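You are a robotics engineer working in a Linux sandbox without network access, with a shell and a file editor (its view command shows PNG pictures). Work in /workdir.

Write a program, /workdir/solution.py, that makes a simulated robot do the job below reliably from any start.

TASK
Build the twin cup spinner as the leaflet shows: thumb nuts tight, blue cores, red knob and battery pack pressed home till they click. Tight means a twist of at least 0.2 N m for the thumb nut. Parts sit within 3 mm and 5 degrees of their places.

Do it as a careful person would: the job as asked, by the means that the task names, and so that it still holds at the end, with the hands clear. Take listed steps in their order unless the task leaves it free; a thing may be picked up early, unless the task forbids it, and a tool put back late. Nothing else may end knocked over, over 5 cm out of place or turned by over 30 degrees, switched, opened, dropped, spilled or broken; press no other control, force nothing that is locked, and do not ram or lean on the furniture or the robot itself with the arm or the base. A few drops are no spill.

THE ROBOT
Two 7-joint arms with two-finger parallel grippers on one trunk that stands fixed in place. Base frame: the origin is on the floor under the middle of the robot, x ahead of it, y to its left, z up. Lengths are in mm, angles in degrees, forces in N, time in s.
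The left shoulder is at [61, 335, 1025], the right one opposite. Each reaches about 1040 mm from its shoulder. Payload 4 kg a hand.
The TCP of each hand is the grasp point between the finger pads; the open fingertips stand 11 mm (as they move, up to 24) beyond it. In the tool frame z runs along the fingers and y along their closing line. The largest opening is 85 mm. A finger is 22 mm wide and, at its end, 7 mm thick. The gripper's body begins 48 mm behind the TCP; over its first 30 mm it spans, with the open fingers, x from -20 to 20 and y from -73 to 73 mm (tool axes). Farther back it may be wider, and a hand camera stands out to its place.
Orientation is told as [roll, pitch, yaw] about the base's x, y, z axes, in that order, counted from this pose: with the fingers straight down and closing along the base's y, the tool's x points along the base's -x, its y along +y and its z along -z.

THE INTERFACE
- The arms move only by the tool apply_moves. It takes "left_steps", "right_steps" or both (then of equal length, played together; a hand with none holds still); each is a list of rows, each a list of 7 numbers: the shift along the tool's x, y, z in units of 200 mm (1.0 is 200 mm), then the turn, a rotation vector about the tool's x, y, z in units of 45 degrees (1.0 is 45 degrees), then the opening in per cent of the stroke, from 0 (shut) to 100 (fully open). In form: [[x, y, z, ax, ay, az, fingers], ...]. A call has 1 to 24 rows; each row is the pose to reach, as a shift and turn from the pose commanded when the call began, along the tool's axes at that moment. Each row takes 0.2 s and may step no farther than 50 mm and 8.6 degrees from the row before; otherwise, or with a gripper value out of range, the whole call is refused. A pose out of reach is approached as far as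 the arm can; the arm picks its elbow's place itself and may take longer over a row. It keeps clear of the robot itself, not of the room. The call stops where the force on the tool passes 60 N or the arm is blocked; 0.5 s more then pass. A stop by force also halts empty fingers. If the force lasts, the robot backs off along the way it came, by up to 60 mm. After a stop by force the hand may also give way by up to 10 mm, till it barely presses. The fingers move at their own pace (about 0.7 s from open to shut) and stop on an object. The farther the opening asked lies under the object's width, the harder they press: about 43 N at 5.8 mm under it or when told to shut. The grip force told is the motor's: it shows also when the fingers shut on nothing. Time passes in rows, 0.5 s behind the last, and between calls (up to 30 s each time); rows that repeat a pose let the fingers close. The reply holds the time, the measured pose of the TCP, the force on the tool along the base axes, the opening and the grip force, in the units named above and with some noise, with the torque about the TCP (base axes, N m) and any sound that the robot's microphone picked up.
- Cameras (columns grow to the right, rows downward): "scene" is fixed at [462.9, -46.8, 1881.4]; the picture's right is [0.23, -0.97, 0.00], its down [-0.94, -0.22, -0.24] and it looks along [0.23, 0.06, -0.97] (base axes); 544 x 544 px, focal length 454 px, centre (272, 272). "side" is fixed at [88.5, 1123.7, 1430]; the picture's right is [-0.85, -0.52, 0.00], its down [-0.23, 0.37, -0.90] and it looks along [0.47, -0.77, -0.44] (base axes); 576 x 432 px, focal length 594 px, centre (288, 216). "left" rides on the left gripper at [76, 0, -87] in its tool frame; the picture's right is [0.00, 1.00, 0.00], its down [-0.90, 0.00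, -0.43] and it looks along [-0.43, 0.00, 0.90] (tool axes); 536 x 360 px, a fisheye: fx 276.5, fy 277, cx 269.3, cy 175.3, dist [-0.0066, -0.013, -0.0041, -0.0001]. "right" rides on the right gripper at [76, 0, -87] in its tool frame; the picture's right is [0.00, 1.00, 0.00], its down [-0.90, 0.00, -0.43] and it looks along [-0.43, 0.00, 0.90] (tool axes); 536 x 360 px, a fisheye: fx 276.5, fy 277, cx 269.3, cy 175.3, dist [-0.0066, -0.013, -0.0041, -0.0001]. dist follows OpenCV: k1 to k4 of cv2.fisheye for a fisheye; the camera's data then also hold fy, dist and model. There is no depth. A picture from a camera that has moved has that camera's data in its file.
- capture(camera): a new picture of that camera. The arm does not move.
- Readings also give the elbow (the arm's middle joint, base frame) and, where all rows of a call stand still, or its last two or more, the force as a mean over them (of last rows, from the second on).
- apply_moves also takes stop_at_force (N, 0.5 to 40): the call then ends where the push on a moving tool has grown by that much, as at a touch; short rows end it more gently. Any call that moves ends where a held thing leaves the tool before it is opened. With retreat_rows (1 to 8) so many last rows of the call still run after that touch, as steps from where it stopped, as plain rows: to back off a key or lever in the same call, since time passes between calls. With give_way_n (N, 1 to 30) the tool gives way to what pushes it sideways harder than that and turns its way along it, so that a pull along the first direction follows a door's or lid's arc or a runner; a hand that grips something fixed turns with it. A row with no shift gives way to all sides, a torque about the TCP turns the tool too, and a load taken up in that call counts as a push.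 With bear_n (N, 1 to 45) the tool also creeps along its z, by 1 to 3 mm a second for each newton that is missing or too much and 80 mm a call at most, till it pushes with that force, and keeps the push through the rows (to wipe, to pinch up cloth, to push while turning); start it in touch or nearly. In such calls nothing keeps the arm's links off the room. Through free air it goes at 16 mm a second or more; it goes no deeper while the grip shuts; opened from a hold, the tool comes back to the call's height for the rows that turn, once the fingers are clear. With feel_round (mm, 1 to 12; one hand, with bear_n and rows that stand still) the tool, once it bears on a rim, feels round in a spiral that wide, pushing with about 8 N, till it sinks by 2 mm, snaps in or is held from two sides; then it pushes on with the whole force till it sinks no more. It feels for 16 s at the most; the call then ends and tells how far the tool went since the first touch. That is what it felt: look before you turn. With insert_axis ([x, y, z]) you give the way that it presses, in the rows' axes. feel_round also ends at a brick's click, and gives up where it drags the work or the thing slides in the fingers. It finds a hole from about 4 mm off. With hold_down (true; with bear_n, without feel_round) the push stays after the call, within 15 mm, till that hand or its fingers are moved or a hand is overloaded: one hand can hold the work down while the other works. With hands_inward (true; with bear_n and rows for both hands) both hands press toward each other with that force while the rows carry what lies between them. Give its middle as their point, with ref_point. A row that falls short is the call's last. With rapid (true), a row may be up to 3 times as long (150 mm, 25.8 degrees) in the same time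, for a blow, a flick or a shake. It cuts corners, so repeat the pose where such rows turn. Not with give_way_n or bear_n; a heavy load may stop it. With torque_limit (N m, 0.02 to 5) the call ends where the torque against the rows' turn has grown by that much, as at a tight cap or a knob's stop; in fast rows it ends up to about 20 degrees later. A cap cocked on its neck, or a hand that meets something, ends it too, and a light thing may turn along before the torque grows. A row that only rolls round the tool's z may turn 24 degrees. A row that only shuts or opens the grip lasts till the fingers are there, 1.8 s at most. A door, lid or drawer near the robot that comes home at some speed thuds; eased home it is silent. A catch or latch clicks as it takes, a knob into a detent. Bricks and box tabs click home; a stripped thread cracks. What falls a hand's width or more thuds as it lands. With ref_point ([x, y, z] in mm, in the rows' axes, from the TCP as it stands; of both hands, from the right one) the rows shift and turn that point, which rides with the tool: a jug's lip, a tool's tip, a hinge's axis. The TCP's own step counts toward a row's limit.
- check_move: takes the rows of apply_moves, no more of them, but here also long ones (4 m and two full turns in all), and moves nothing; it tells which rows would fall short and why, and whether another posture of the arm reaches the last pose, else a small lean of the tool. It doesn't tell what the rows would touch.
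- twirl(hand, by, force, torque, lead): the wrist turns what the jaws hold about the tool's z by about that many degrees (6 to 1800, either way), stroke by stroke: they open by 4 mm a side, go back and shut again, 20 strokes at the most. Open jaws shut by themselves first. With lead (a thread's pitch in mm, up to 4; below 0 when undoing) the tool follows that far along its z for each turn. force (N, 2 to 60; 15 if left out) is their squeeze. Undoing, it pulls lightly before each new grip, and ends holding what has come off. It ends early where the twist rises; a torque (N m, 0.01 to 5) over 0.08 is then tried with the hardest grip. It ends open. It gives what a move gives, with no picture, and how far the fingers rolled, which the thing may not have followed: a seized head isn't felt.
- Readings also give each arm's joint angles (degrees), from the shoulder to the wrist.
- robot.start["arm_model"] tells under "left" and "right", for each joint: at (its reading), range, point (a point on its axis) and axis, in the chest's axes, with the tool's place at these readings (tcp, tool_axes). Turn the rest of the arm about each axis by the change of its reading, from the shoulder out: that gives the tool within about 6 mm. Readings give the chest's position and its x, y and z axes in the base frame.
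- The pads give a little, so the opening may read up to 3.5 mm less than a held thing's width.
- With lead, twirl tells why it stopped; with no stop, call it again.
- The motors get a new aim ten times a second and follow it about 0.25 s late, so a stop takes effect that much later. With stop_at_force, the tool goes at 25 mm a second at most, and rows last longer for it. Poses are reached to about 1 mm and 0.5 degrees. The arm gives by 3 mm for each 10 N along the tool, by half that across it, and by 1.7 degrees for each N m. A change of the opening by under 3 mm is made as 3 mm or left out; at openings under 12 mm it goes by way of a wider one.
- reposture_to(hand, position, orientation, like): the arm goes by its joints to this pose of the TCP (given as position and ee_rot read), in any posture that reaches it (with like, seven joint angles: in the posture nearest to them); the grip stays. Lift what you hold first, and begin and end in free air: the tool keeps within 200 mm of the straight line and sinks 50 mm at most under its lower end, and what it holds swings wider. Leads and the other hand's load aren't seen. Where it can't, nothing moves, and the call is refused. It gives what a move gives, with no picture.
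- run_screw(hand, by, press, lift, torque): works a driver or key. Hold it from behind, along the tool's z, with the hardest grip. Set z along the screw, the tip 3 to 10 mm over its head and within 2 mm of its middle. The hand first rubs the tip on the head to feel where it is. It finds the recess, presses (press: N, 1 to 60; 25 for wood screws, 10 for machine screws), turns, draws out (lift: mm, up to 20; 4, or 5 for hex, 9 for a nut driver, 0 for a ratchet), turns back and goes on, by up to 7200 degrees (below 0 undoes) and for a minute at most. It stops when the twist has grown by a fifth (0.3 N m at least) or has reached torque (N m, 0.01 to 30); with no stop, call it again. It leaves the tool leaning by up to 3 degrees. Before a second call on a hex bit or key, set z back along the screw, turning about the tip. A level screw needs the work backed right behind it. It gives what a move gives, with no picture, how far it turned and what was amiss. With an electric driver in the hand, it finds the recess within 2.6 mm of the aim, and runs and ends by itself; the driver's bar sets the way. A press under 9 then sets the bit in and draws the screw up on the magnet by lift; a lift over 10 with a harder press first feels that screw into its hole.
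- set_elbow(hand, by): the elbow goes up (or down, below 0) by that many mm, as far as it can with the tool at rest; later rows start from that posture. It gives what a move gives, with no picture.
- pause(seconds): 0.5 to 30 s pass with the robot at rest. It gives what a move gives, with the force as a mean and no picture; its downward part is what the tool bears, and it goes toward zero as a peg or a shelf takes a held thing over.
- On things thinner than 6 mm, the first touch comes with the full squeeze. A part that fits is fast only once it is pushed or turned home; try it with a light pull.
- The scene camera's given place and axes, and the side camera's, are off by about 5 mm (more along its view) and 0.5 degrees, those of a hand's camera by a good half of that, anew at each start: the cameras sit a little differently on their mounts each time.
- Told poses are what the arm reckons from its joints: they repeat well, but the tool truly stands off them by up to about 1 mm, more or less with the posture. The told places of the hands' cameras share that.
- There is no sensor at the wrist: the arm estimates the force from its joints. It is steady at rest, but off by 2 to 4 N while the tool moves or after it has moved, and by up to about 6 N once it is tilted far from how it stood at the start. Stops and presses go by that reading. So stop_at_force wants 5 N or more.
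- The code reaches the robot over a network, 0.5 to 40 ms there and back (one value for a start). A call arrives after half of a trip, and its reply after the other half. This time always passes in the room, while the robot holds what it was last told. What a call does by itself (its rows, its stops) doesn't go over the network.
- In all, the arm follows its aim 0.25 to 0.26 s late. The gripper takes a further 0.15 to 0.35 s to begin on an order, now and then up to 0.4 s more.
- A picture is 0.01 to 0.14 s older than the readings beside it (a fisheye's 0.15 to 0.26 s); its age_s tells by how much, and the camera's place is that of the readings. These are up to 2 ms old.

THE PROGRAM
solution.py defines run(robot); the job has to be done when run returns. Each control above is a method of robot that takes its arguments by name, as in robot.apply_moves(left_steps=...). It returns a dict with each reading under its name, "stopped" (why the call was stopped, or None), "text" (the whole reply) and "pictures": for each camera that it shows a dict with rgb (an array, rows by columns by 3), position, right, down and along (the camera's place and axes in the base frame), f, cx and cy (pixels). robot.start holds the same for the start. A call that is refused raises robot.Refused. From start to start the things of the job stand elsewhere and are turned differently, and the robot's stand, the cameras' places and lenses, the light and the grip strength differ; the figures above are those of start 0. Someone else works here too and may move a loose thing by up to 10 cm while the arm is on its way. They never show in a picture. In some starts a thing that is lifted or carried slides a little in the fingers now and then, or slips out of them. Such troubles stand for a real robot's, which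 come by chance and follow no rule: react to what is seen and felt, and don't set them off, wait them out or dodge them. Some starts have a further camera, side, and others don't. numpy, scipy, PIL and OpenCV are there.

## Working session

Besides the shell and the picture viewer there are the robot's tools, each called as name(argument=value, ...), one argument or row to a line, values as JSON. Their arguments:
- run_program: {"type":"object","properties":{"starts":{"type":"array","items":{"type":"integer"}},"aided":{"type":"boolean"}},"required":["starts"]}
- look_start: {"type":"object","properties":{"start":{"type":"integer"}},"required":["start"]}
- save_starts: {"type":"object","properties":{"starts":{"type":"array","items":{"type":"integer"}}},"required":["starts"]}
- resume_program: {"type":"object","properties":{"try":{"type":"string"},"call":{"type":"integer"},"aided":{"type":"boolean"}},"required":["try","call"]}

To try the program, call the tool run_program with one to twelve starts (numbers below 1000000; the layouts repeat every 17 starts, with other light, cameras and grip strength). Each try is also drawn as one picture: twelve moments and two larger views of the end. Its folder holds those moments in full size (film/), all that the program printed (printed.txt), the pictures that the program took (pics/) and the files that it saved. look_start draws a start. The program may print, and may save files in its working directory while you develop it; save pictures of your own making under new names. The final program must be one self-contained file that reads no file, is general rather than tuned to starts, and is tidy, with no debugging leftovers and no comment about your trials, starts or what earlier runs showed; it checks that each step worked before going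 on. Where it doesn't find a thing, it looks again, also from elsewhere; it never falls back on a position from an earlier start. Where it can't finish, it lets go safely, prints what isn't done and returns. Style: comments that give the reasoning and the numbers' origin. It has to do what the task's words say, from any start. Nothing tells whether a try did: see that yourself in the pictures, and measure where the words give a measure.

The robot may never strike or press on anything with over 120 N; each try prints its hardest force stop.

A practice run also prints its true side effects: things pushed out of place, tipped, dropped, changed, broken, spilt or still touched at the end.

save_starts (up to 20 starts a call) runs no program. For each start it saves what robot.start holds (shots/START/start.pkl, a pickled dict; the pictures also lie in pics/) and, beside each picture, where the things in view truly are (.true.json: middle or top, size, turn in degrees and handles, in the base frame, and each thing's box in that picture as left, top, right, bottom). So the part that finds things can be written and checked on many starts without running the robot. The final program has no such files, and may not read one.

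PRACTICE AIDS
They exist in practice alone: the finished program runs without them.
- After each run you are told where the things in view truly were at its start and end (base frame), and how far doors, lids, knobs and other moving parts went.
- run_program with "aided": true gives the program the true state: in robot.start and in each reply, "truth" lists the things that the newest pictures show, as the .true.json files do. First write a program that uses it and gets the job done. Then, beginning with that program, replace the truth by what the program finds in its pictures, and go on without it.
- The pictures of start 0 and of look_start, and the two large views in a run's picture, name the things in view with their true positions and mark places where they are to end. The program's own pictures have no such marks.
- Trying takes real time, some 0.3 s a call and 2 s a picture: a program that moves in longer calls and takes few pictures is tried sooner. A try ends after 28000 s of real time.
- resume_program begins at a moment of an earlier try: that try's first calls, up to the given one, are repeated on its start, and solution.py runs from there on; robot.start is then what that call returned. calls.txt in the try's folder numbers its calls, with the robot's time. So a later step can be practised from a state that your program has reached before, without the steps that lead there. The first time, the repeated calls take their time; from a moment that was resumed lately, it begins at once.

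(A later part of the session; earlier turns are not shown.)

View /workdir/v/a.png

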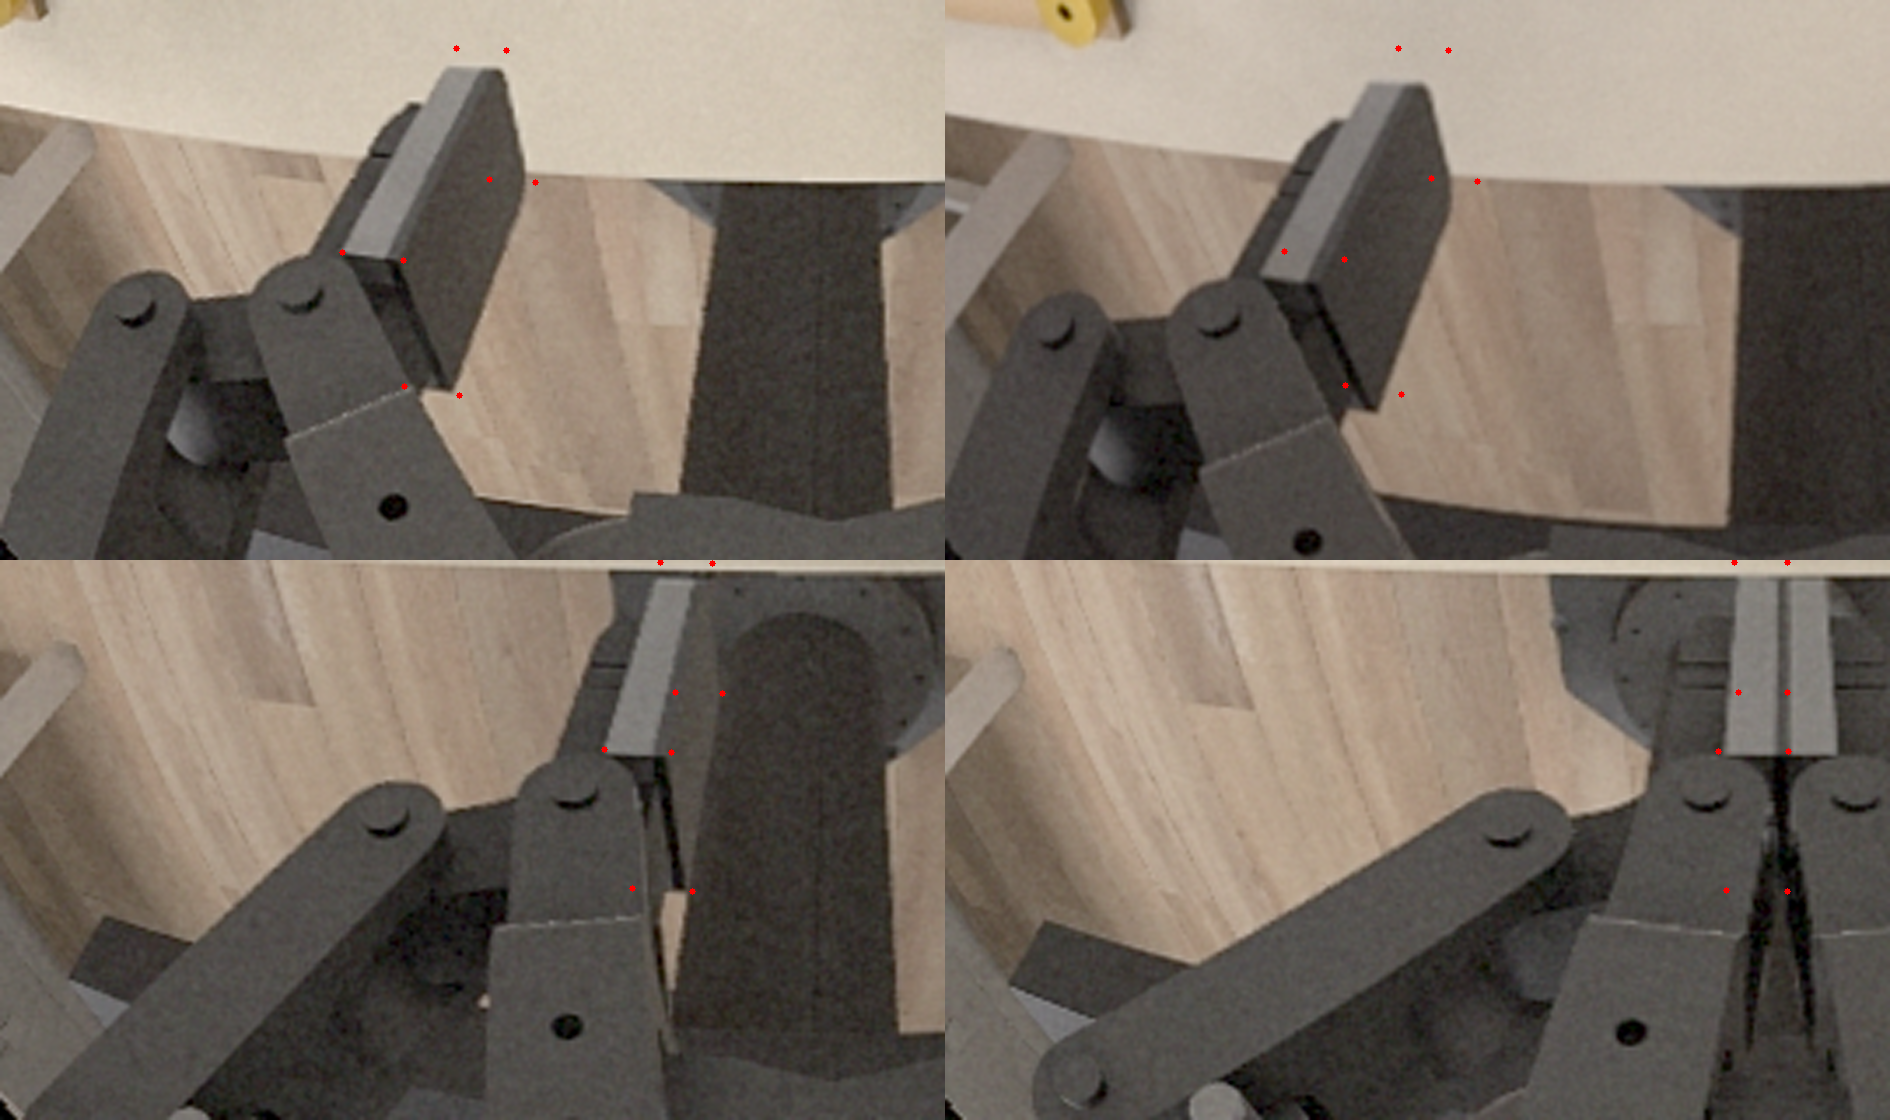

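```bash
mkdir -p /workdir/src; cd /workdir; cat > src/a_geometry.py <<'E'
import itertools

import cv2
import numpy as np
from scipy.spatial.transform import Rotation

X, Y, Z = np.eye(3)


# ---------------------------------------------------------------- geometry
# Millimetres and degrees throughout; a pose is a 4 x 4 matrix.

def turn(vector):
    return Rotation.from_rotvec(np.asarray(vector, float), degrees=True).as_matrix()


def turn_vector(matrix):
    return Rotation.from_matrix(matrix[:3, :3]).as_rotvec(degrees=True)


def pose(place=(0, 0, 0), axes=None, yaw=0.0):
    out = np.eye(4)
    out[:3, :3] = turn(Z * yaw) if axes is None else axes
    out[:3, 3] = place
    return out


def inverse(frame):
    return pose(-frame[:3, :3].T @ frame[:3, 3], frame[:3, :3].T)


def carry(frame, points):
    return np.asarray(points, float) @ frame[:3, :3].T + frame[:3, 3]


def shifted(frame, by):
    return pose(frame[:3, 3] + by, frame[:3, :3])


def unit(vectors):
    vectors = np.asarray(vectors, float)
    return vectors / np.maximum(np.linalg.norm(vectors, axis=-1, keepdims=True), 1e-9)


def length(vector):
    return float(np.linalg.norm(vector))


def bearing(vector):
    return float(np.degrees(np.arctan2(vector[1], vector[0])))


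def angle_between(a, b):
    return float(np.degrees(np.arccos(np.clip(unit(a) @ unit(b), -1, 1))))


def wrapped(angle):
    return (angle + 180.0) % 360.0 - 180.0


def spread(low, high, step):
    return np.linspace(low, high, int(np.ceil((high - low) / step - 1e-6)) + 1)


class Shape:
    """A rigid thing in its own axes: boxes and rods that fill it, and the edges that a picture shows.

    An edge sample is a point, its tangent, a radius and an outward direction. With a radius the
    sample lies on the axis of a round surface, whose outline depends on the viewpoint.
    """

    def __init__(self, step=3.0):
        self.step = step
        self.boxes, self.rods = [], []
        self.edges = np.zeros((0, 10))
        self._skin = None

    def _add(self, points, tangents, radius=0.0, outward=(0, 0, 0)):
        rows = np.zeros((len(points), 10))
        rows[:, :3], rows[:, 3:6], rows[:, 6], rows[:, 7:] = points, tangents, radius, outward
        self.edges = np.vstack([self.edges, rows])

    def line(self, start, end, radius=0.0, outward=(0, 0, 0)):
        start, end = np.array(start, float), np.array(end, float)
        count = max(1, int(length(end - start) / self.step + 0.37))
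        share = (np.arange(count)[:, None] + 0.5) / count
        self._add(start + (end - start) * share, unit(end - start), radius, outward)

    def ring(self, axis, centre, radius):
        count = max(12, int(2 * np.pi * radius / self.step))
        angle = np.arange(count)[:, None] * 2 * np.pi / count
        a, b = np.eye(3)[(axis + 1) % 3], np.eye(3)[(axis + 2) % 3]
        self._add(np.add(centre, radius * (np.cos(angle) * a + np.sin(angle) * b)),
                  np.cos(angle) * b - np.sin(angle) * a)

    def prism(self, corners, depth):
        """The edges of a flat outline drawn out along the vector depth."""
        corners = np.array(corners, float)
        for a, b in zip(corners, np.roll(corners, 1, axis=0)):
            self.line(a, b)
            self.line(a + depth, b + depth)
            self.line(a, a + depth)

    def box(self, low, high, edges=True, rounding=0.0):
        low, high = np.minimum(low, high), np.maximum(low, high)
        centre, half = (low + high) / 2, (high - low) / 2
        self.boxes.append((centre, half, rounding))
        for axis, a, b in itertools.product(range(3), (-1, 1), (-1, 1)) if edges else ():
            corner = np.roll([0, a, b], axis)
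            middle = centre + corner * (half - rounding)
            along = np.eye(3)[axis] * (half[axis] - rounding)
            self.line(middle - along, middle + along, rounding, unit(corner))

    def rod(self, axis, start, span, radius, edges=True, rims=(0, 1)):
        start = np.array(start, float)
        along = np.eye(3)[axis] * span
        self.rods.append((axis, start + along / 2, radius, abs(span) / 2))
        if edges:
            self.line(start, start + along, radius)
            for end in rims:
                self.ring(axis, start + along * end, radius)

    def fence(self, centre, inner, wall, height, edges=True):
        """Four walls that stand on centre round an opening with the half sides inner."""
        centre = np.array(centre, float)
        outer = np.add(inner, wall)
        for side in (-1, 1):
            self.box(centre + [side * inner[0], -outer[1], 0], centre + [side * outer[0], outer[1], height], False)
            self.box(centre + [-outer[0], side * inner[1], 0], centre + [outer[0], side * outer[1], height], False)
        for a, b in (inner, outer) if edges else ():
            self.prism(centre + [[a, b, 0], [-a, b, 0], [-a, -b, 0], [a, -b, 0]], Z * height)

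    def bounds(self):
        spans = [(c, h) for c, h, _ in self.boxes]
        spans += [(c, np.where(np.arange(3) == axis, h, r)) for axis, c, r, h in self.rods]
        return np.min([c - h for c, h in spans], axis=0), np.max([c + h for c, h in spans], axis=0)

    def hulls(self):
        """The corner points of each solid."""
        signs = np.array(list(itertools.product((-1, 1), repeat=3)))
        out = [c + h * signs for c, h, _ in self.boxes]
        angle = np.arange(16) * np.pi / 8
        for axis, c, r, h in self.rods:
            rim = [np.stack([np.full(16, end), r * np.cos(angle), r * np.sin(angle)], 1) for end in (-h, h)]
            out.append(c + np.roll(np.vstack(rim), axis, axis=1))
        return out

    def skin(self):
        """Points all over the surface, closer together on small solids."""
        if self._skin is None:
            points = []
            for c, h, _ in self.boxes:
                step = np.clip(np.sort(h)[1] / 2, 4, 14)
                grid = np.stack(np.meshgrid(*[spread(-e, e, step) for e in h]), -1).reshape(-1, 3)
                points.append(c + grid[(np.abs(grid) > h - 1e-6).any(axis=1)])
            for axis, c, r, h in self.rods:
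                step = np.clip(r / 2, 4, 14)
                along, angle = np.meshgrid(spread(-h, h, step), spread(0, 2 * np.pi, min(step / r, 0.8)))
                grid = np.stack([along, r * np.cos(angle), r * np.sin(angle)], -1).reshape(-1, 3)
                points.append(c + np.roll(np.vstack([grid, [[h, 0, 0], [-h, 0, 0]]]), axis, axis=1))
            self._skin = np.vstack(points)
        return self._skin

    def distance(self, points):
        """Signed distance of each point from the shape."""
        best = np.full(len(points), np.inf)
        beyond = [np.abs(points - c) - h for c, h, _ in self.boxes]
        for axis, c, r, h in self.rods:
            q = np.roll(points - c, -axis, axis=1)
            beyond.append(np.stack([np.abs(q[:, 0]) - h, np.hypot(q[:, 1], q[:, 2]) - r], 1))
        for q in beyond:
            outside = np.maximum(q, 0)
            best = np.minimum(best, np.sqrt((outside * outside).sum(1)) + np.minimum(q.max(1), 0))
        return best

    def hides(self, eye, points, grow):
        """Which points the shape, grown by that much, covers from the eye."""
        ray = points - eye
        ray = np.where(np.abs(ray) < 1e-9, 1e-9, ray)
        hidden = np.zeros(len(points), bool)
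        for c, h, rounding in self.boxes:
            h = np.maximum(h + grow - 0.3 * rounding, 0.1)
            a, b = (c - h - eye) / ray, (c + h - eye) / ray
            hidden |= np.maximum(np.minimum(a, b).max(1), 0) < np.minimum(np.maximum(a, b).min(1), 1)
        for axis, c, r, h in self.rods:
            o, d = np.roll(eye - c, -axis), np.roll(ray, -axis, axis=1)
            a, b = (-h - grow - o[0]) / d[:, 0], (h + grow - o[0]) / d[:, 0]
            square = d[:, 1] ** 2 + d[:, 2] ** 2
            middle = -(d[:, 1:] @ o[1:]) / square
            half = np.sqrt(np.maximum(middle ** 2 - (o[1:] @ o[1:] - (r + grow) ** 2) / square, 0))
            hidden |= (np.maximum.reduce([np.minimum(a, b), middle - half, 0 * a])
                       < np.minimum.reduce([np.maximum(a, b), middle + half, 0 * a + 1]))
        return hidden


class Body:
    """A shape at a pose in the robot's base frame."""

    def __init__(self, kind, shape, frame):
        self.kind, self.shape, self.frame = kind, shape, np.array(frame, float)
        low, high = shape.bounds()
        self.middle, self.radius = (low + high) / 2, length(high - low) / 2
        self.low, self.high = low, high

    @property
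    def place(self):
        return self.frame[:3, 3]

    @property
    def centre(self):
        return carry(self.frame, self.middle)

    def at(self, frame):
        return Body(self.kind, self.shape, frame)

    def gap(self, points, most=30.0):
        """The least distance to the points, told exactly up to most."""
        local = carry(inverse(self.frame), points)
        local = local[((local > self.low - most) & (local < self.high + most)).all(1)]
        return min(most, self.shape.distance(local).min()) if len(local) else most
E
cat > src/c_vision.py <<'E'


# ---------------------------------------------------------------- pictures and edge fitting

class View:
    """One picture, its camera's pose and lens, and the hand that blocks part of it."""

    def __init__(self, picture, mount=np.eye(4), hand=None):
        axes = Rotation.from_matrix(np.array([picture["right"], picture["down"], picture["along"]]).T)
        self.told = pose(picture["position"], axes.as_matrix())
        self.frame = self.told @ mount
        self.hand = hand
        self.focal = np.array([picture["f"], picture.get("fy", picture["f"])])
        self.middle = np.array([picture["cx"], picture["cy"]]) - 0.5
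        self.bend = picture["dist"] if picture.get("model") == "fisheye" else None
        self.rgb = cv2.GaussianBlur(np.asarray(picture["rgb"], np.float32), (0, 0), 0.5)
        self.size = np.array(self.rgb.shape[1::-1])
        red, green, blue = np.moveaxis(self.rgb, 2, 0)
        # Shadows change brightness and hardly hue, so hue counts for more in an edge's strength.
        self.channels = np.stack([(red + green + blue) / 3, red - green, (red + green) / 2 - blue], -1)

    @property
    def place(self):
        return self.frame[:3, 3]

    def _bent(self, angle):
        return 1 + sum(k * angle ** (2 * n + 2) for n, k in enumerate(self.bend))

    def project(self, points):
        local = (np.asarray(points, float) - self.place) @ self.frame[:3, :3]
        if self.bend is None:
            scale = 1 / np.maximum(local[..., 2], 1.0)
        else:
            radius = np.maximum(np.hypot(local[..., 0], local[..., 1]), 1e-9)
            angle = np.minimum(np.arctan2(radius, local[..., 2]), 1.5)
            scale = angle * self._bent(angle) / radius
        return self.middle + self.focal * local[..., :2] * scale[..., None]

    def rays(self, pixels):
        flat = (np.asarray(pixels, float) - self.middle) / self.focal
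        if self.bend is not None:
            angle = radius = np.maximum(np.linalg.norm(flat, axis=-1, keepdims=True), 1e-9)
            for _ in range(6):
                angle = radius / self._bent(angle)
            flat = flat * np.tan(np.minimum(angle, 1.5)) / radius
        return unit(np.concatenate([flat, np.ones_like(flat[..., :1])], -1)) @ self.frame[:3, :3].T

    def on_level(self, pixels, height):
        rays = self.rays(pixels)
        return self.place + rays * (height - self.place[2]) / np.minimum(rays[..., 2:], -0.05)

    def inside(self, pixels, border=5):
        good = ((pixels > border) & (pixels < self.size - border)).all(-1)
        if self.bend is not None:
            # The fisheye's picture ends in a black ring, about 1.03 focal lengths from its middle.
            good &= np.linalg.norm((pixels - self.middle) / self.focal, axis=-1) < 1.0
        return good

    def read(self, image, pixels):
        pixels = np.asarray(pixels, np.float32)
        return cv2.remap(image, pixels[..., 0], pixels[..., 1], cv2.INTER_LINEAR, borderMode=cv2.BORDER_REPLICATE)

    def slope(self, points, normals):
        """Pixels along each normal for each mm that its point moves."""
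        here = self.project(points)
        return np.stack([((self.project(points + 0.05 * e) - here) * normals).sum(1) / 0.05 for e in (X, Y, Z)], 1)

    def covered(self, points, bodies, grow=0.3):
        hidden = np.zeros(len(points), bool)
        rays = unit(points - self.place)
        for body in bodies:
            toward = body.centre - self.place
            near = np.linalg.norm(np.cross(rays, toward), axis=1) < body.radius + 2
            if near.any():
                back = inverse(body.frame)
                hidden[near] |= body.shape.hides(carry(back, self.place), carry(back, points[near]), grow)
        return hidden


class Outline:
    """The edge samples of a body that a view shows, with the strength of the picture's edges across each."""

    PITCH = 0.5

    def __init__(self, view, body, others, reach):
        self.view, self.body = view, body
        eye = carry(inverse(body.frame), view.place)
        edges = body.shape.edges
        sharp, curved = edges[edges[:, 6] == 0], edges[edges[:, 6] > 0]
        points, tangents = [sharp[:, :3]], [sharp[:, 3:6]]
        toward = eye - curved[:, :3]
        toward -= curved[:, 3:6] * (toward * curved[:, 3:6]).sum(1, keepdims=True)
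        lean = np.minimum(curved[:, 6:7] / np.maximum(np.linalg.norm(toward, axis=1, keepdims=True), 1e-6), 1)
        for side in (-1, 1):
            out = side * unit(np.cross(curved[:, 3:6], toward)) * np.sqrt(1 - lean ** 2) + unit(toward) * lean
            keep = (lean[:, 0] < 0.5) & (~curved[:, 7:].any(1) | ((out * curved[:, 7:]).sum(1) > 0.69))
            points.append((curved[:, :3] + out * curved[:, 6:7])[keep])
            tangents.append(curved[keep, 3:6])
        points, tangents = np.vstack(points), np.vstack(tangents)
        keep = ~body.shape.hides(eye, points, -0.25)
        self.expected = int(keep.sum())
        world = carry(body.frame, points)
        pixels = view.project(world)
        along = view.project(carry(body.frame, points + tangents * 0.2)) - pixels
        keep &= view.inside(pixels) & (np.abs((unit(points - eye) * tangents).sum(1)) < 0.97)
        blockers = [b for b in others if b is not body]
        keep[keep] = ~view.covered(world[keep] + unit(view.place - world[keep]) * 2.5, blockers)
        if view.hand is not None and body.kind != "fingers":
            keep[keep] = ~view.covered(world[keep], [view.hand], 1.0)
        self.points, self.pixels, along = points[keep], pixels[keep], unit(along[keep])
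        self.normals = along[:, ::-1] * [1, -1]
        self.offsets = np.arange(-reach - 1, reach + 1.01, self.PITCH)
        self.strength = np.zeros((len(self.points), len(self.offsets)))
        if len(self.points):
            steps = np.arange(-reach - 1.5, reach + 1.51, self.PITCH)[None, :, None] * self.normals[:, None]
            profile = sum(view.read(view.channels, self.pixels[:, None] + steps + k * along[:, None])
                          for k in (-1, 0, 1)) / 3
            light = 25 + profile[..., 0].mean(1, keepdims=True)
            self.strength = np.linalg.norm(profile[:, 2:] - profile[:, :-2], axis=2) / light

    def world(self):
        return carry(self.body.frame, self.points)

    def rate(self, frame):
        """Pixels across each edge for a shift (mm) and turn (degrees) of the body in that frame's axes."""
        world = self.world()
        slope = self.view.slope(world, self.normals)
        spin = np.cross(world - frame[:3, 3], slope) * np.pi / 180
        return np.hstack([slope @ frame[:3, :3], spin @ frame[:3, :3]])

    def match(self, reach):
        """Picks each sample's nearest strong edge: its offset in pixels and a weight from 0 to 1."""
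        s = self.strength
        peak = np.zeros_like(s, bool)
        peak[:, 1:-1] = (s[:, 1:-1] >= s[:, :-2]) & (s[:, 1:-1] > s[:, 2:])
        worth = peak * s / (s + 0.15) * np.exp(-0.5 * (self.offsets / (0.8 * reach)) ** 2)
        rows, best = np.arange(len(s)), np.clip(worth.argmax(1), 1, s.shape[1] - 2)
        before, top, after = s[rows, best - 1], s[rows, best], s[rows, best + 1]
        fine = np.clip(0.5 * (before - after) / np.minimum(before - 2 * top + after, -1e-9), -1, 1)
        return self.offsets[best] + fine * self.PITCH, peak[rows, best] * top ** 2 / (top ** 2 + 0.04 ** 2)

    def support(self):
        """The share of the samples that lie on an edge of the picture."""
        offset, weight = self.match(1.5)
        return float((weight * np.exp(-0.5 * (offset / 0.9) ** 2)).sum() / (len(offset) + 3))


def twisted(frame, about, twist):
    """The frame after a shift and turn that are given in the axes of the frame about."""
    return about @ pose(twist[:3], turn(twist[3:])) @ inverse(about) @ frame


class Freedom:
    """Lets bodies or views move together: each in the axes of a frame, by about sigma (3 x mm, 3 x degrees)."""

    def __init__(self, sigma, things, frames):
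        self.sigma = np.maximum(np.array(sigma, float), 1e-4)
        self.members = list(zip(things, [np.array(frame) for frame in frames]))
        self.total = np.zeros(6)
        self.doubt = self.sigma

    def apply(self, twist):
        self.total = self.total + twist
        for thing, frame in self.members:
            thing.frame = twisted(thing.frame, frame, twist)

    def rate(self, outline):
        out = np.zeros((len(outline.points), 6))
        for thing, frame in self.members:
            if thing is outline.body or thing is outline.view:
                out += outline.rate(frame) * (1 if thing is outline.body else -1)
        return out


def search(pairs, freedom, spans, others):
    """Tries a grid of twists, spans wide to each side, and applies the one that meets most edges."""
    outlines = [o for o in (Outline(view, body, others, 22) for view, body in pairs) if len(o.points)]
    if not outlines:
        return
    rate = np.vstack([freedom.rate(o) for o in outlines])
    strength = np.vstack([o.strength for o in outlines])
    pick = np.linspace(0, len(rate) - 1, min(len(rate), 260)).astype(int)
    rate, strength = rate[pick], strength[pick].astype(np.float32)
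    strength = cv2.GaussianBlur(strength / (strength + 0.12), (7, 1), 1.2)
    strength[:, [0, -1]] = np.median(strength)
    # The grid's steps move the outline by about 1.3 pixels each.
    speed = np.sqrt((rate ** 2).mean(0))
    steps = [np.linspace(-s, s, 2 * min(int(s * v / 0.9) + (s > 0), 12) + 1) for s, v in zip(spans, speed)]
    grid = np.stack(np.meshgrid(*steps), -1).reshape(-1, 6)
    cell = np.clip(np.rint(grid @ rate.T / Outline.PITCH).astype(int) + strength.shape[1] // 2, 0,
                   strength.shape[1] - 1)
    score = strength[np.arange(len(rate)), cell].mean(1)
    score -= 0.01 * ((grid / np.maximum(spans, 1e-6)) ** 2).sum(1)
    freedom.apply(grid[score.argmax()])


def fit(pairs, freedoms, others, reaches=(3, 2, 1.5)):
    """Moves the freedoms till the bodies' edges lie on those of the pictures (robust Gauss-Newton)."""
    prior = np.concatenate([f.sigma for f in freedoms]) ** -2.0
    for reach in reaches:
        outlines = [o for o in (Outline(view, body, others, reach) for view, body in pairs) if len(o.points)]
        if not outlines:
            return
        rate = np.vstack([np.hstack([f.rate(o) for f in freedoms]) for o in outlines])
        offset, weight = np.hstack([o.match(reach) for o in outlines])
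        total, step = np.concatenate([f.total for f in freedoms]), np.zeros(len(prior))
        for scale in (0.6, 0.45, 0.3, 0.3, 0.3):
            # Neighbouring samples err together, so each counts as if it were good to a pixel only.
            share = weight / (1 + ((offset - rate @ step) / (scale * reach)) ** 2) ** 2
            normal = rate.T @ (rate * share[:, None]) + np.diag(prior)
            step = np.linalg.solve(normal, rate.T @ (share * offset) - prior * total)
        doubts = np.sqrt(np.diag(np.linalg.inv(normal)))
        for n, freedom in enumerate(freedoms):
            freedom.apply(step[6 * n:6 * n + 6])
            freedom.doubt = doubts[6 * n:6 * n + 6]
E
cat > dims.py <<'E'
# offline: parametric shapes for measuring
exec(open('/workdir/src/a_geometry.py').read());exec(open('/workdir/src/c_vision.py').read())
import pickle,glob
np.set_printoptions(precision=2,suppress=True,linewidth=200)
D=dict(top=15,su0=-35,su1=45,sv=75,sr=2.6,sh=85.5,pu=76,pv=88,pr=2.5,ph=16,fu=-105.5,fv=46,fa=51.5,fb=29.5,fw=2.8,fh=3,mu=119,ma=21.7,mw=4,mh=12,bu=131,bv=-66,ba=17.5,bb=25,bw=3,bh=12,
 tip=11,tx=8.5,ft=7,fl=37.5,fx=11,fi=0,fe=0.7,fxb=11)
def base(d):
    s=Shape(5);s.box([-160,-100,-d['top']],[160,100,0])
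    for v in (-1,1):
        for u in (d['su0'],d['su1']): s.rod(2,[u,v*d['sv'],0],d['sh'],d['sr'],rims=(1,))
        s.rod(2,[d['pu'],v*d['pv'],0],d['ph'],d['pr'],rims=(1,))
        s.fence([d['fu'],v*d['fv'],0],(d['fa'],d['fb']),d['fw'],d['fh'])
    s.fence([d['mu'],0,0],(d['ma'],d['ma']),d['mw'],d['mh'])
    s.fence([d['bu'],d['bv'],0],(d['ba'],d['bb']),d['bw'],d['bh'])
    return s
def tipz(w): return 11+np.sqrt(57.5**2-(w/2-5.7)**2)-44
def fingers(d,w=85.1):
    s=Shape(1.5);t=tipz(w)-11+d['tip'];h=w/2+d['fi']
    s.box([0,0,-60],[1,1,-59],False)
    for k in (-1,1):
        s.line([-d['fxb'],k*h,t-6],[-d['fxb'],k*h,t-33])
        s.line([-6,k*h,t],[6,k*h,t])
        s.line([d['tx'],k*(h+1.5),t-.5],[d['tx'],k*(h+6),t-.5])
        s.line([d['fx'],k*(h+d['fe']),t-8],[d['fx'],k*(h+d['fe']),t-35])
        s.line([d['fx'],k*(h+d['ft']),t-5],[d['fx'],k*(h+d['ft']),t-35])
        s.line([d['fx'],k*(h+1.5),t-d['fl']],[d['fx'],k*(h+6),t-d['fl']])
    return s
def hand(w):
    s=Shape();t=tipz(w);h=w/2
    for k in (-1,1):
        s.box([-11,k*h,t-38],[11,k*(h+7.5),t],False)
        s.box([-8,k*(h+7),t-38],[8,k*(h+14),t-11],False)
        s.box([-19.5,k*(h+1),t-62],[19.5,k*(h+15),t-38],False)
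        s.box([-14,k*h,t-62],[14,k*(h+32),t-43],False)
        s.box([-19.5,k*min(h,12),-80],[19.5,k*min(h+50,73),t-55],False)
    s.box([-30,-38,-150],[30,38,-62],False)
    return s
def load(f):
    c,p,R,*w=pickle.load(open(glob.glob(f+'*.pkl')[0],'rb'));w=w[0] if w else 85.1
    v=View(c,hand=Body('hand',hand(w),pose(p,R)));v.w=w;v.raw=c['rgb'];return v
def draw(view,bodies,others=None,s=3,box=None,gam=0.8):
    im=(255*(np.clip(view.rgb if not hasattr(view,'raw') else view.raw,0,255)[:,:,::-1]/255.)**gam).astype(np.uint8)
    im=cv2.resize(im,None,fx=s,fy=s,interpolation=cv2.INTER_CUBIC)
    for b in bodies:
        o=Outline(view,b,bodies if others is None else others,2)
        if not len(o.points): continue
        off,w=o.match(1.5)
        for p,f,q in zip(o.pixels,off,w):
            cv2.circle(im,tuple(int(x) for x in (p+.5)*s*4),4,(0,255,0) if abs(f)<.6 and q>.4 else (0,0,255),-1,cv2.LINE_AA,2)
    if box is not None: im=im[max(0,int(box[1]*s)):int(box[3]*s),max(0,int(box[0]*s)):int(box[2]*s)]
    return im
def tile(ims,cols,dst):
    h=max(i.shape[0] for i in ims);w=max(i.shape[1] for i in ims)
    ims=[np.pad(i,((0,h-i.shape[0]),(0,w-i.shape[1]),(0,0))) for i in ims]
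    while len(ims)%cols: ims.append(ims[0]*0)
    cv2.imwrite(dst,np.vstack([np.hstack(ims[i:i+cols]) for i in range(0,len(ims),cols)]))
def fitdims(pairs,freedoms,makers,d,keys,others=(),reaches=(3,2,2,1.5,1.5),sig=3.):
    # makers: body -> function(d) giving its shape
    prior=np.concatenate([f.sigma for f in freedoms]+[np.full(len(keys),sig)])**-2.
    for reach in reaches:
        rows=[];os_=[]
        var={}
        for view,body in pairs:
            o=Outline(view,body,others,reach)
            if not len(o.points): continue
            mk=makers[body];e0=body.shape.edges
            if mk not in var: var[mk]=[mk({**d,k:d[k]+1e-3}).edges for k in keys]
            # nearest source sample for each outline point
            dd=np.abs(np.linalg.norm(o.points[:,None]-e0[None,:,:3],axis=2)-e0[None,:,6])+1e3*(e0[None,:,6]>0)*np.abs(((o.points[:,None]-e0[None,:,:3])*e0[None,:,3:6]).sum(2));idx=dd.argmin(1)
            out=unit(o.points-e0[idx,:3])*(e0[idx,6:7]>0)
            sl=view.slope(o.world(),o.normals)@body.frame[:3,:3]
            J=np.stack([(((e[idx,:3]-e0[idx,:3])+out*(e[idx,6:7]-e0[idx,6:7]))*sl).sum(1)/1e-3 if e.shape==e0.shape else 0*sl[:,0] for e in var[mk]],1)
            rows.append(np.hstack([f.rate(o) for f in freedoms]+[J]));os_.append(o)
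        rate=np.vstack(rows);offset,weight=np.hstack([o.match(reach) for o in os_])
        total=np.concatenate([f.total for f in freedoms]+[np.zeros(len(keys))]);step=np.zeros(len(prior))
        for scale in (.6,.45,.3,.3,.3):
            share=weight/(1+((offset-rate@step)/(scale*reach))**2)**2
            N=rate.T@(rate*share[:,None])+np.diag(prior);step=np.linalg.solve(N,rate.T@(share*offset)-prior*total)
        for n,f in enumerate(freedoms): f.apply(step[6*n:6*n+6])
        for k,x in zip(keys,step[6*len(freedoms):]): d[k]+=x
        cache={}
        for b,mk in makers.items():
            if mk not in cache: cache[mk]=mk(d)
            b.shape=cache[mk]
    sd=np.sqrt(np.diag(np.linalg.inv(N)))[6*len(freedoms):]
    print(' '.join(f'{k}={d[k]:.2f}({s:.2f})' for k,s in zip(keys,sd)))
    print('support',np.array([o.support() for o in os_]))
E
cat > m1.py <<'E'
from dims import *
d=dict(D)
groups={'r':[f'runs/006_start0/{i:02d}' for i in (1,2,3,5,6,12,13,14)]+[f'runs/005_start0/{i:02d}' for i in (1,2,3)]+['runs/007_start0/07','runs/007_start0/08'],
 'l':[f'runs/006_start0/{i:02d}' for i in (15,16,17,19,20,26,27,28)]+[f'runs/005_start0/{i:02d}' for i in (20,21,22)]+['runs/007_start0/03','runs/007_start0/04']}
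B0=pose([718,40,755],yaw=-89);pairs=[];fr=[];makers={};allb=[];mounts={};V={}
for h,fs in groups.items():
    vs=[load(f) for f in fs];V[h]=vs;bs=[Body('base',base(d),B0) for v in vs];allb+=bs
    fb=[Body('fingers',fingers(d),v.hand.frame) for v in vs]
    m=Freedom([3,3,3,.5,.5,.5],vs,[v.frame for v in vs]);mounts[h]=m
    search(list(zip(vs,fb))[:8],m,[5,5,5,0,0,0],[]);print(m.total)
    fr.append(m)
    for v,b,f in zip(vs,bs,fb):
        own=Freedom([.7,.7,.7,.1,.1,.1],[b],[v.hand.frame]);fr.append(own)
        search([(v,b)],own,[4,4,4,0,0,0],[])
        pairs+=[(v,b),(v,f)];makers[b]=base;makers[f]=fingers
shared=Freedom([5,5,5,.01,.01,2],allb,[B0]*len(allb));fr.append(shared)
fitdims(pairs,fr,makers,d,list(D),reaches=(4,3,3,2,2,2,1.5,1.5,1.5))
for f in fr: print(f.total)
pickle.dump((d,{h:inverse(V[h][0].told)@V[h][0].frame for h in V}),open('m1.pkl','wb'))
tile([draw(pairs[i][0],[pairs[i][1],pairs[i+1][1]],[],1.8) for i in (0,10,18,46)],2,'v/a.png')
E
time python3 m1.py
```

```text
[ 0.45 -0.62 -1.25  0.    0.    0.  ]
[ 1.82 -1.88  2.5   0.    0.    0.  ]
top=17.24(0.24) su0=-35.60(0.08) su1=45.19(0.08) sv=76.75(0.04) sr=2.84(0.02) sh=83.40(0.10) pu=75.91(0.09) pv=88.89(0.09) pr=2.87(0.06) ph=16.23(0.18) fu=-105.23(0.07) fv=45.48(0.02) fa=50.96(0.04) fb=28.77(0.03) fw=3.70(0.03) fh=0.23(0.06) mu=116.86(0.07) ma=21.95(0.04) mw=3.78(0.06) mh=11.29(0.09) bu=128.21(0.09) bv=-67.58(0.06) ba=18.25(0.06) bb=24.92(0.06) bw=2.76(0.07) bh=11.48(0.13) tip=46.27(1.65) tx=-16.87(1.18) ft=18.71(1.11) fl=38.93(1.53) fx=-28.92(1.77) fi=18.54(0.76) fe=10.44(1.00) fxb=47.67(1.57)
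support [0.79 0.62 0.78 0.78 0.77 0.53 0.78 0.41 0.75 0.4  0.81 0.52 0.78 0.55 0.79 0.46 0.8  0.46 0.75 0.42 0.8  0.48 0.84 0.5  0.79 0.76 0.79 0.74 0.77 0.65 0.75 0.77 0.76 0.68 0.72 0.75 0.78 0.64 0.73
 0.59 0.74 0.31 0.77 0.77 0.71 0.79 0.69 0.73 0.81 0.71 0.78 0.78]
[ 0.48 -0.34 -2.17  0.05 -0.19 -0.33]
[-0.34 -1.03  0.39  0.06 -0.01 -0.04]
[ 0.51 -0.32  0.17  0.05  0.04 -0.02]
[-0.3   0.44  0.27 -0.03  0.05  0.18]
[-0.9  -0.57 -0.68  0.02 -0.07 -0.07]
[-0.64 -0.07 -0.43 -0.02 -0.03 -0.01]
[-0.92  0.2   0.03  0.   -0.03  0.02]
[-0.69 -0.55 -0.47  0.06 -0.03 -0.01]
[-0.78 -1.01 -0.04  0.06 -0.05  0.04]
[-1.12  0.12 -0.17 -0.01 -0.05  0.05]
[-0.06  1.2  -0.07 -0.03 -0.    0.08]
[-0.15  0.38  0.14 -0.09  0.07  0.14]
[-0.09 -0.69  1.16 -0.13  0.02  0.05]
[ 1.16  0.39 -0.84  0.04  0.06 -0.33]
[ 2.26 -2.86  0.47 -0.15  0.   -0.21]
[ 0.33  1.01  0.29  0.   -0.05 -0.03]
[ 0.35  0.35 -0.31 -0.02 -0.04  0.02]
[ 0.66 -0.18 -0.34 -0.1  -0.04 -0.03]
[ 0.2   0.89 -0.16  0.04 -0.01  0.05]
[-0.08  0.38  0.54  0.02  0.08  0.01]
[ 0.3   1.05 -0.16 -0.05 -0.   -0.09]
[ 0.46  2.15 -0.36  0.02 -0.05 -0.04]
[-0.39  1.02  0.26 -0.   -0.04 -0.01]
[ 0.77 -0.31  0.63 -0.02  0.03  0.  ]
[ 0.54 -1.31 -0.37 -0.01  0.03 -0.  ]
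[ 0.21  0.07 -0.03  0.02  0.15 -0.02]
[ 0.04 -0.39  1.05  0.04 -0.02 -0.05]
[ 0.81  0.35 -0.56 -0.03  0.01  0.09]
[-0.32  1.14  0.78 -0.01  0.01  0.28]
real	0m31.915s
user	0m33.481s
sys	0m2.037s
```

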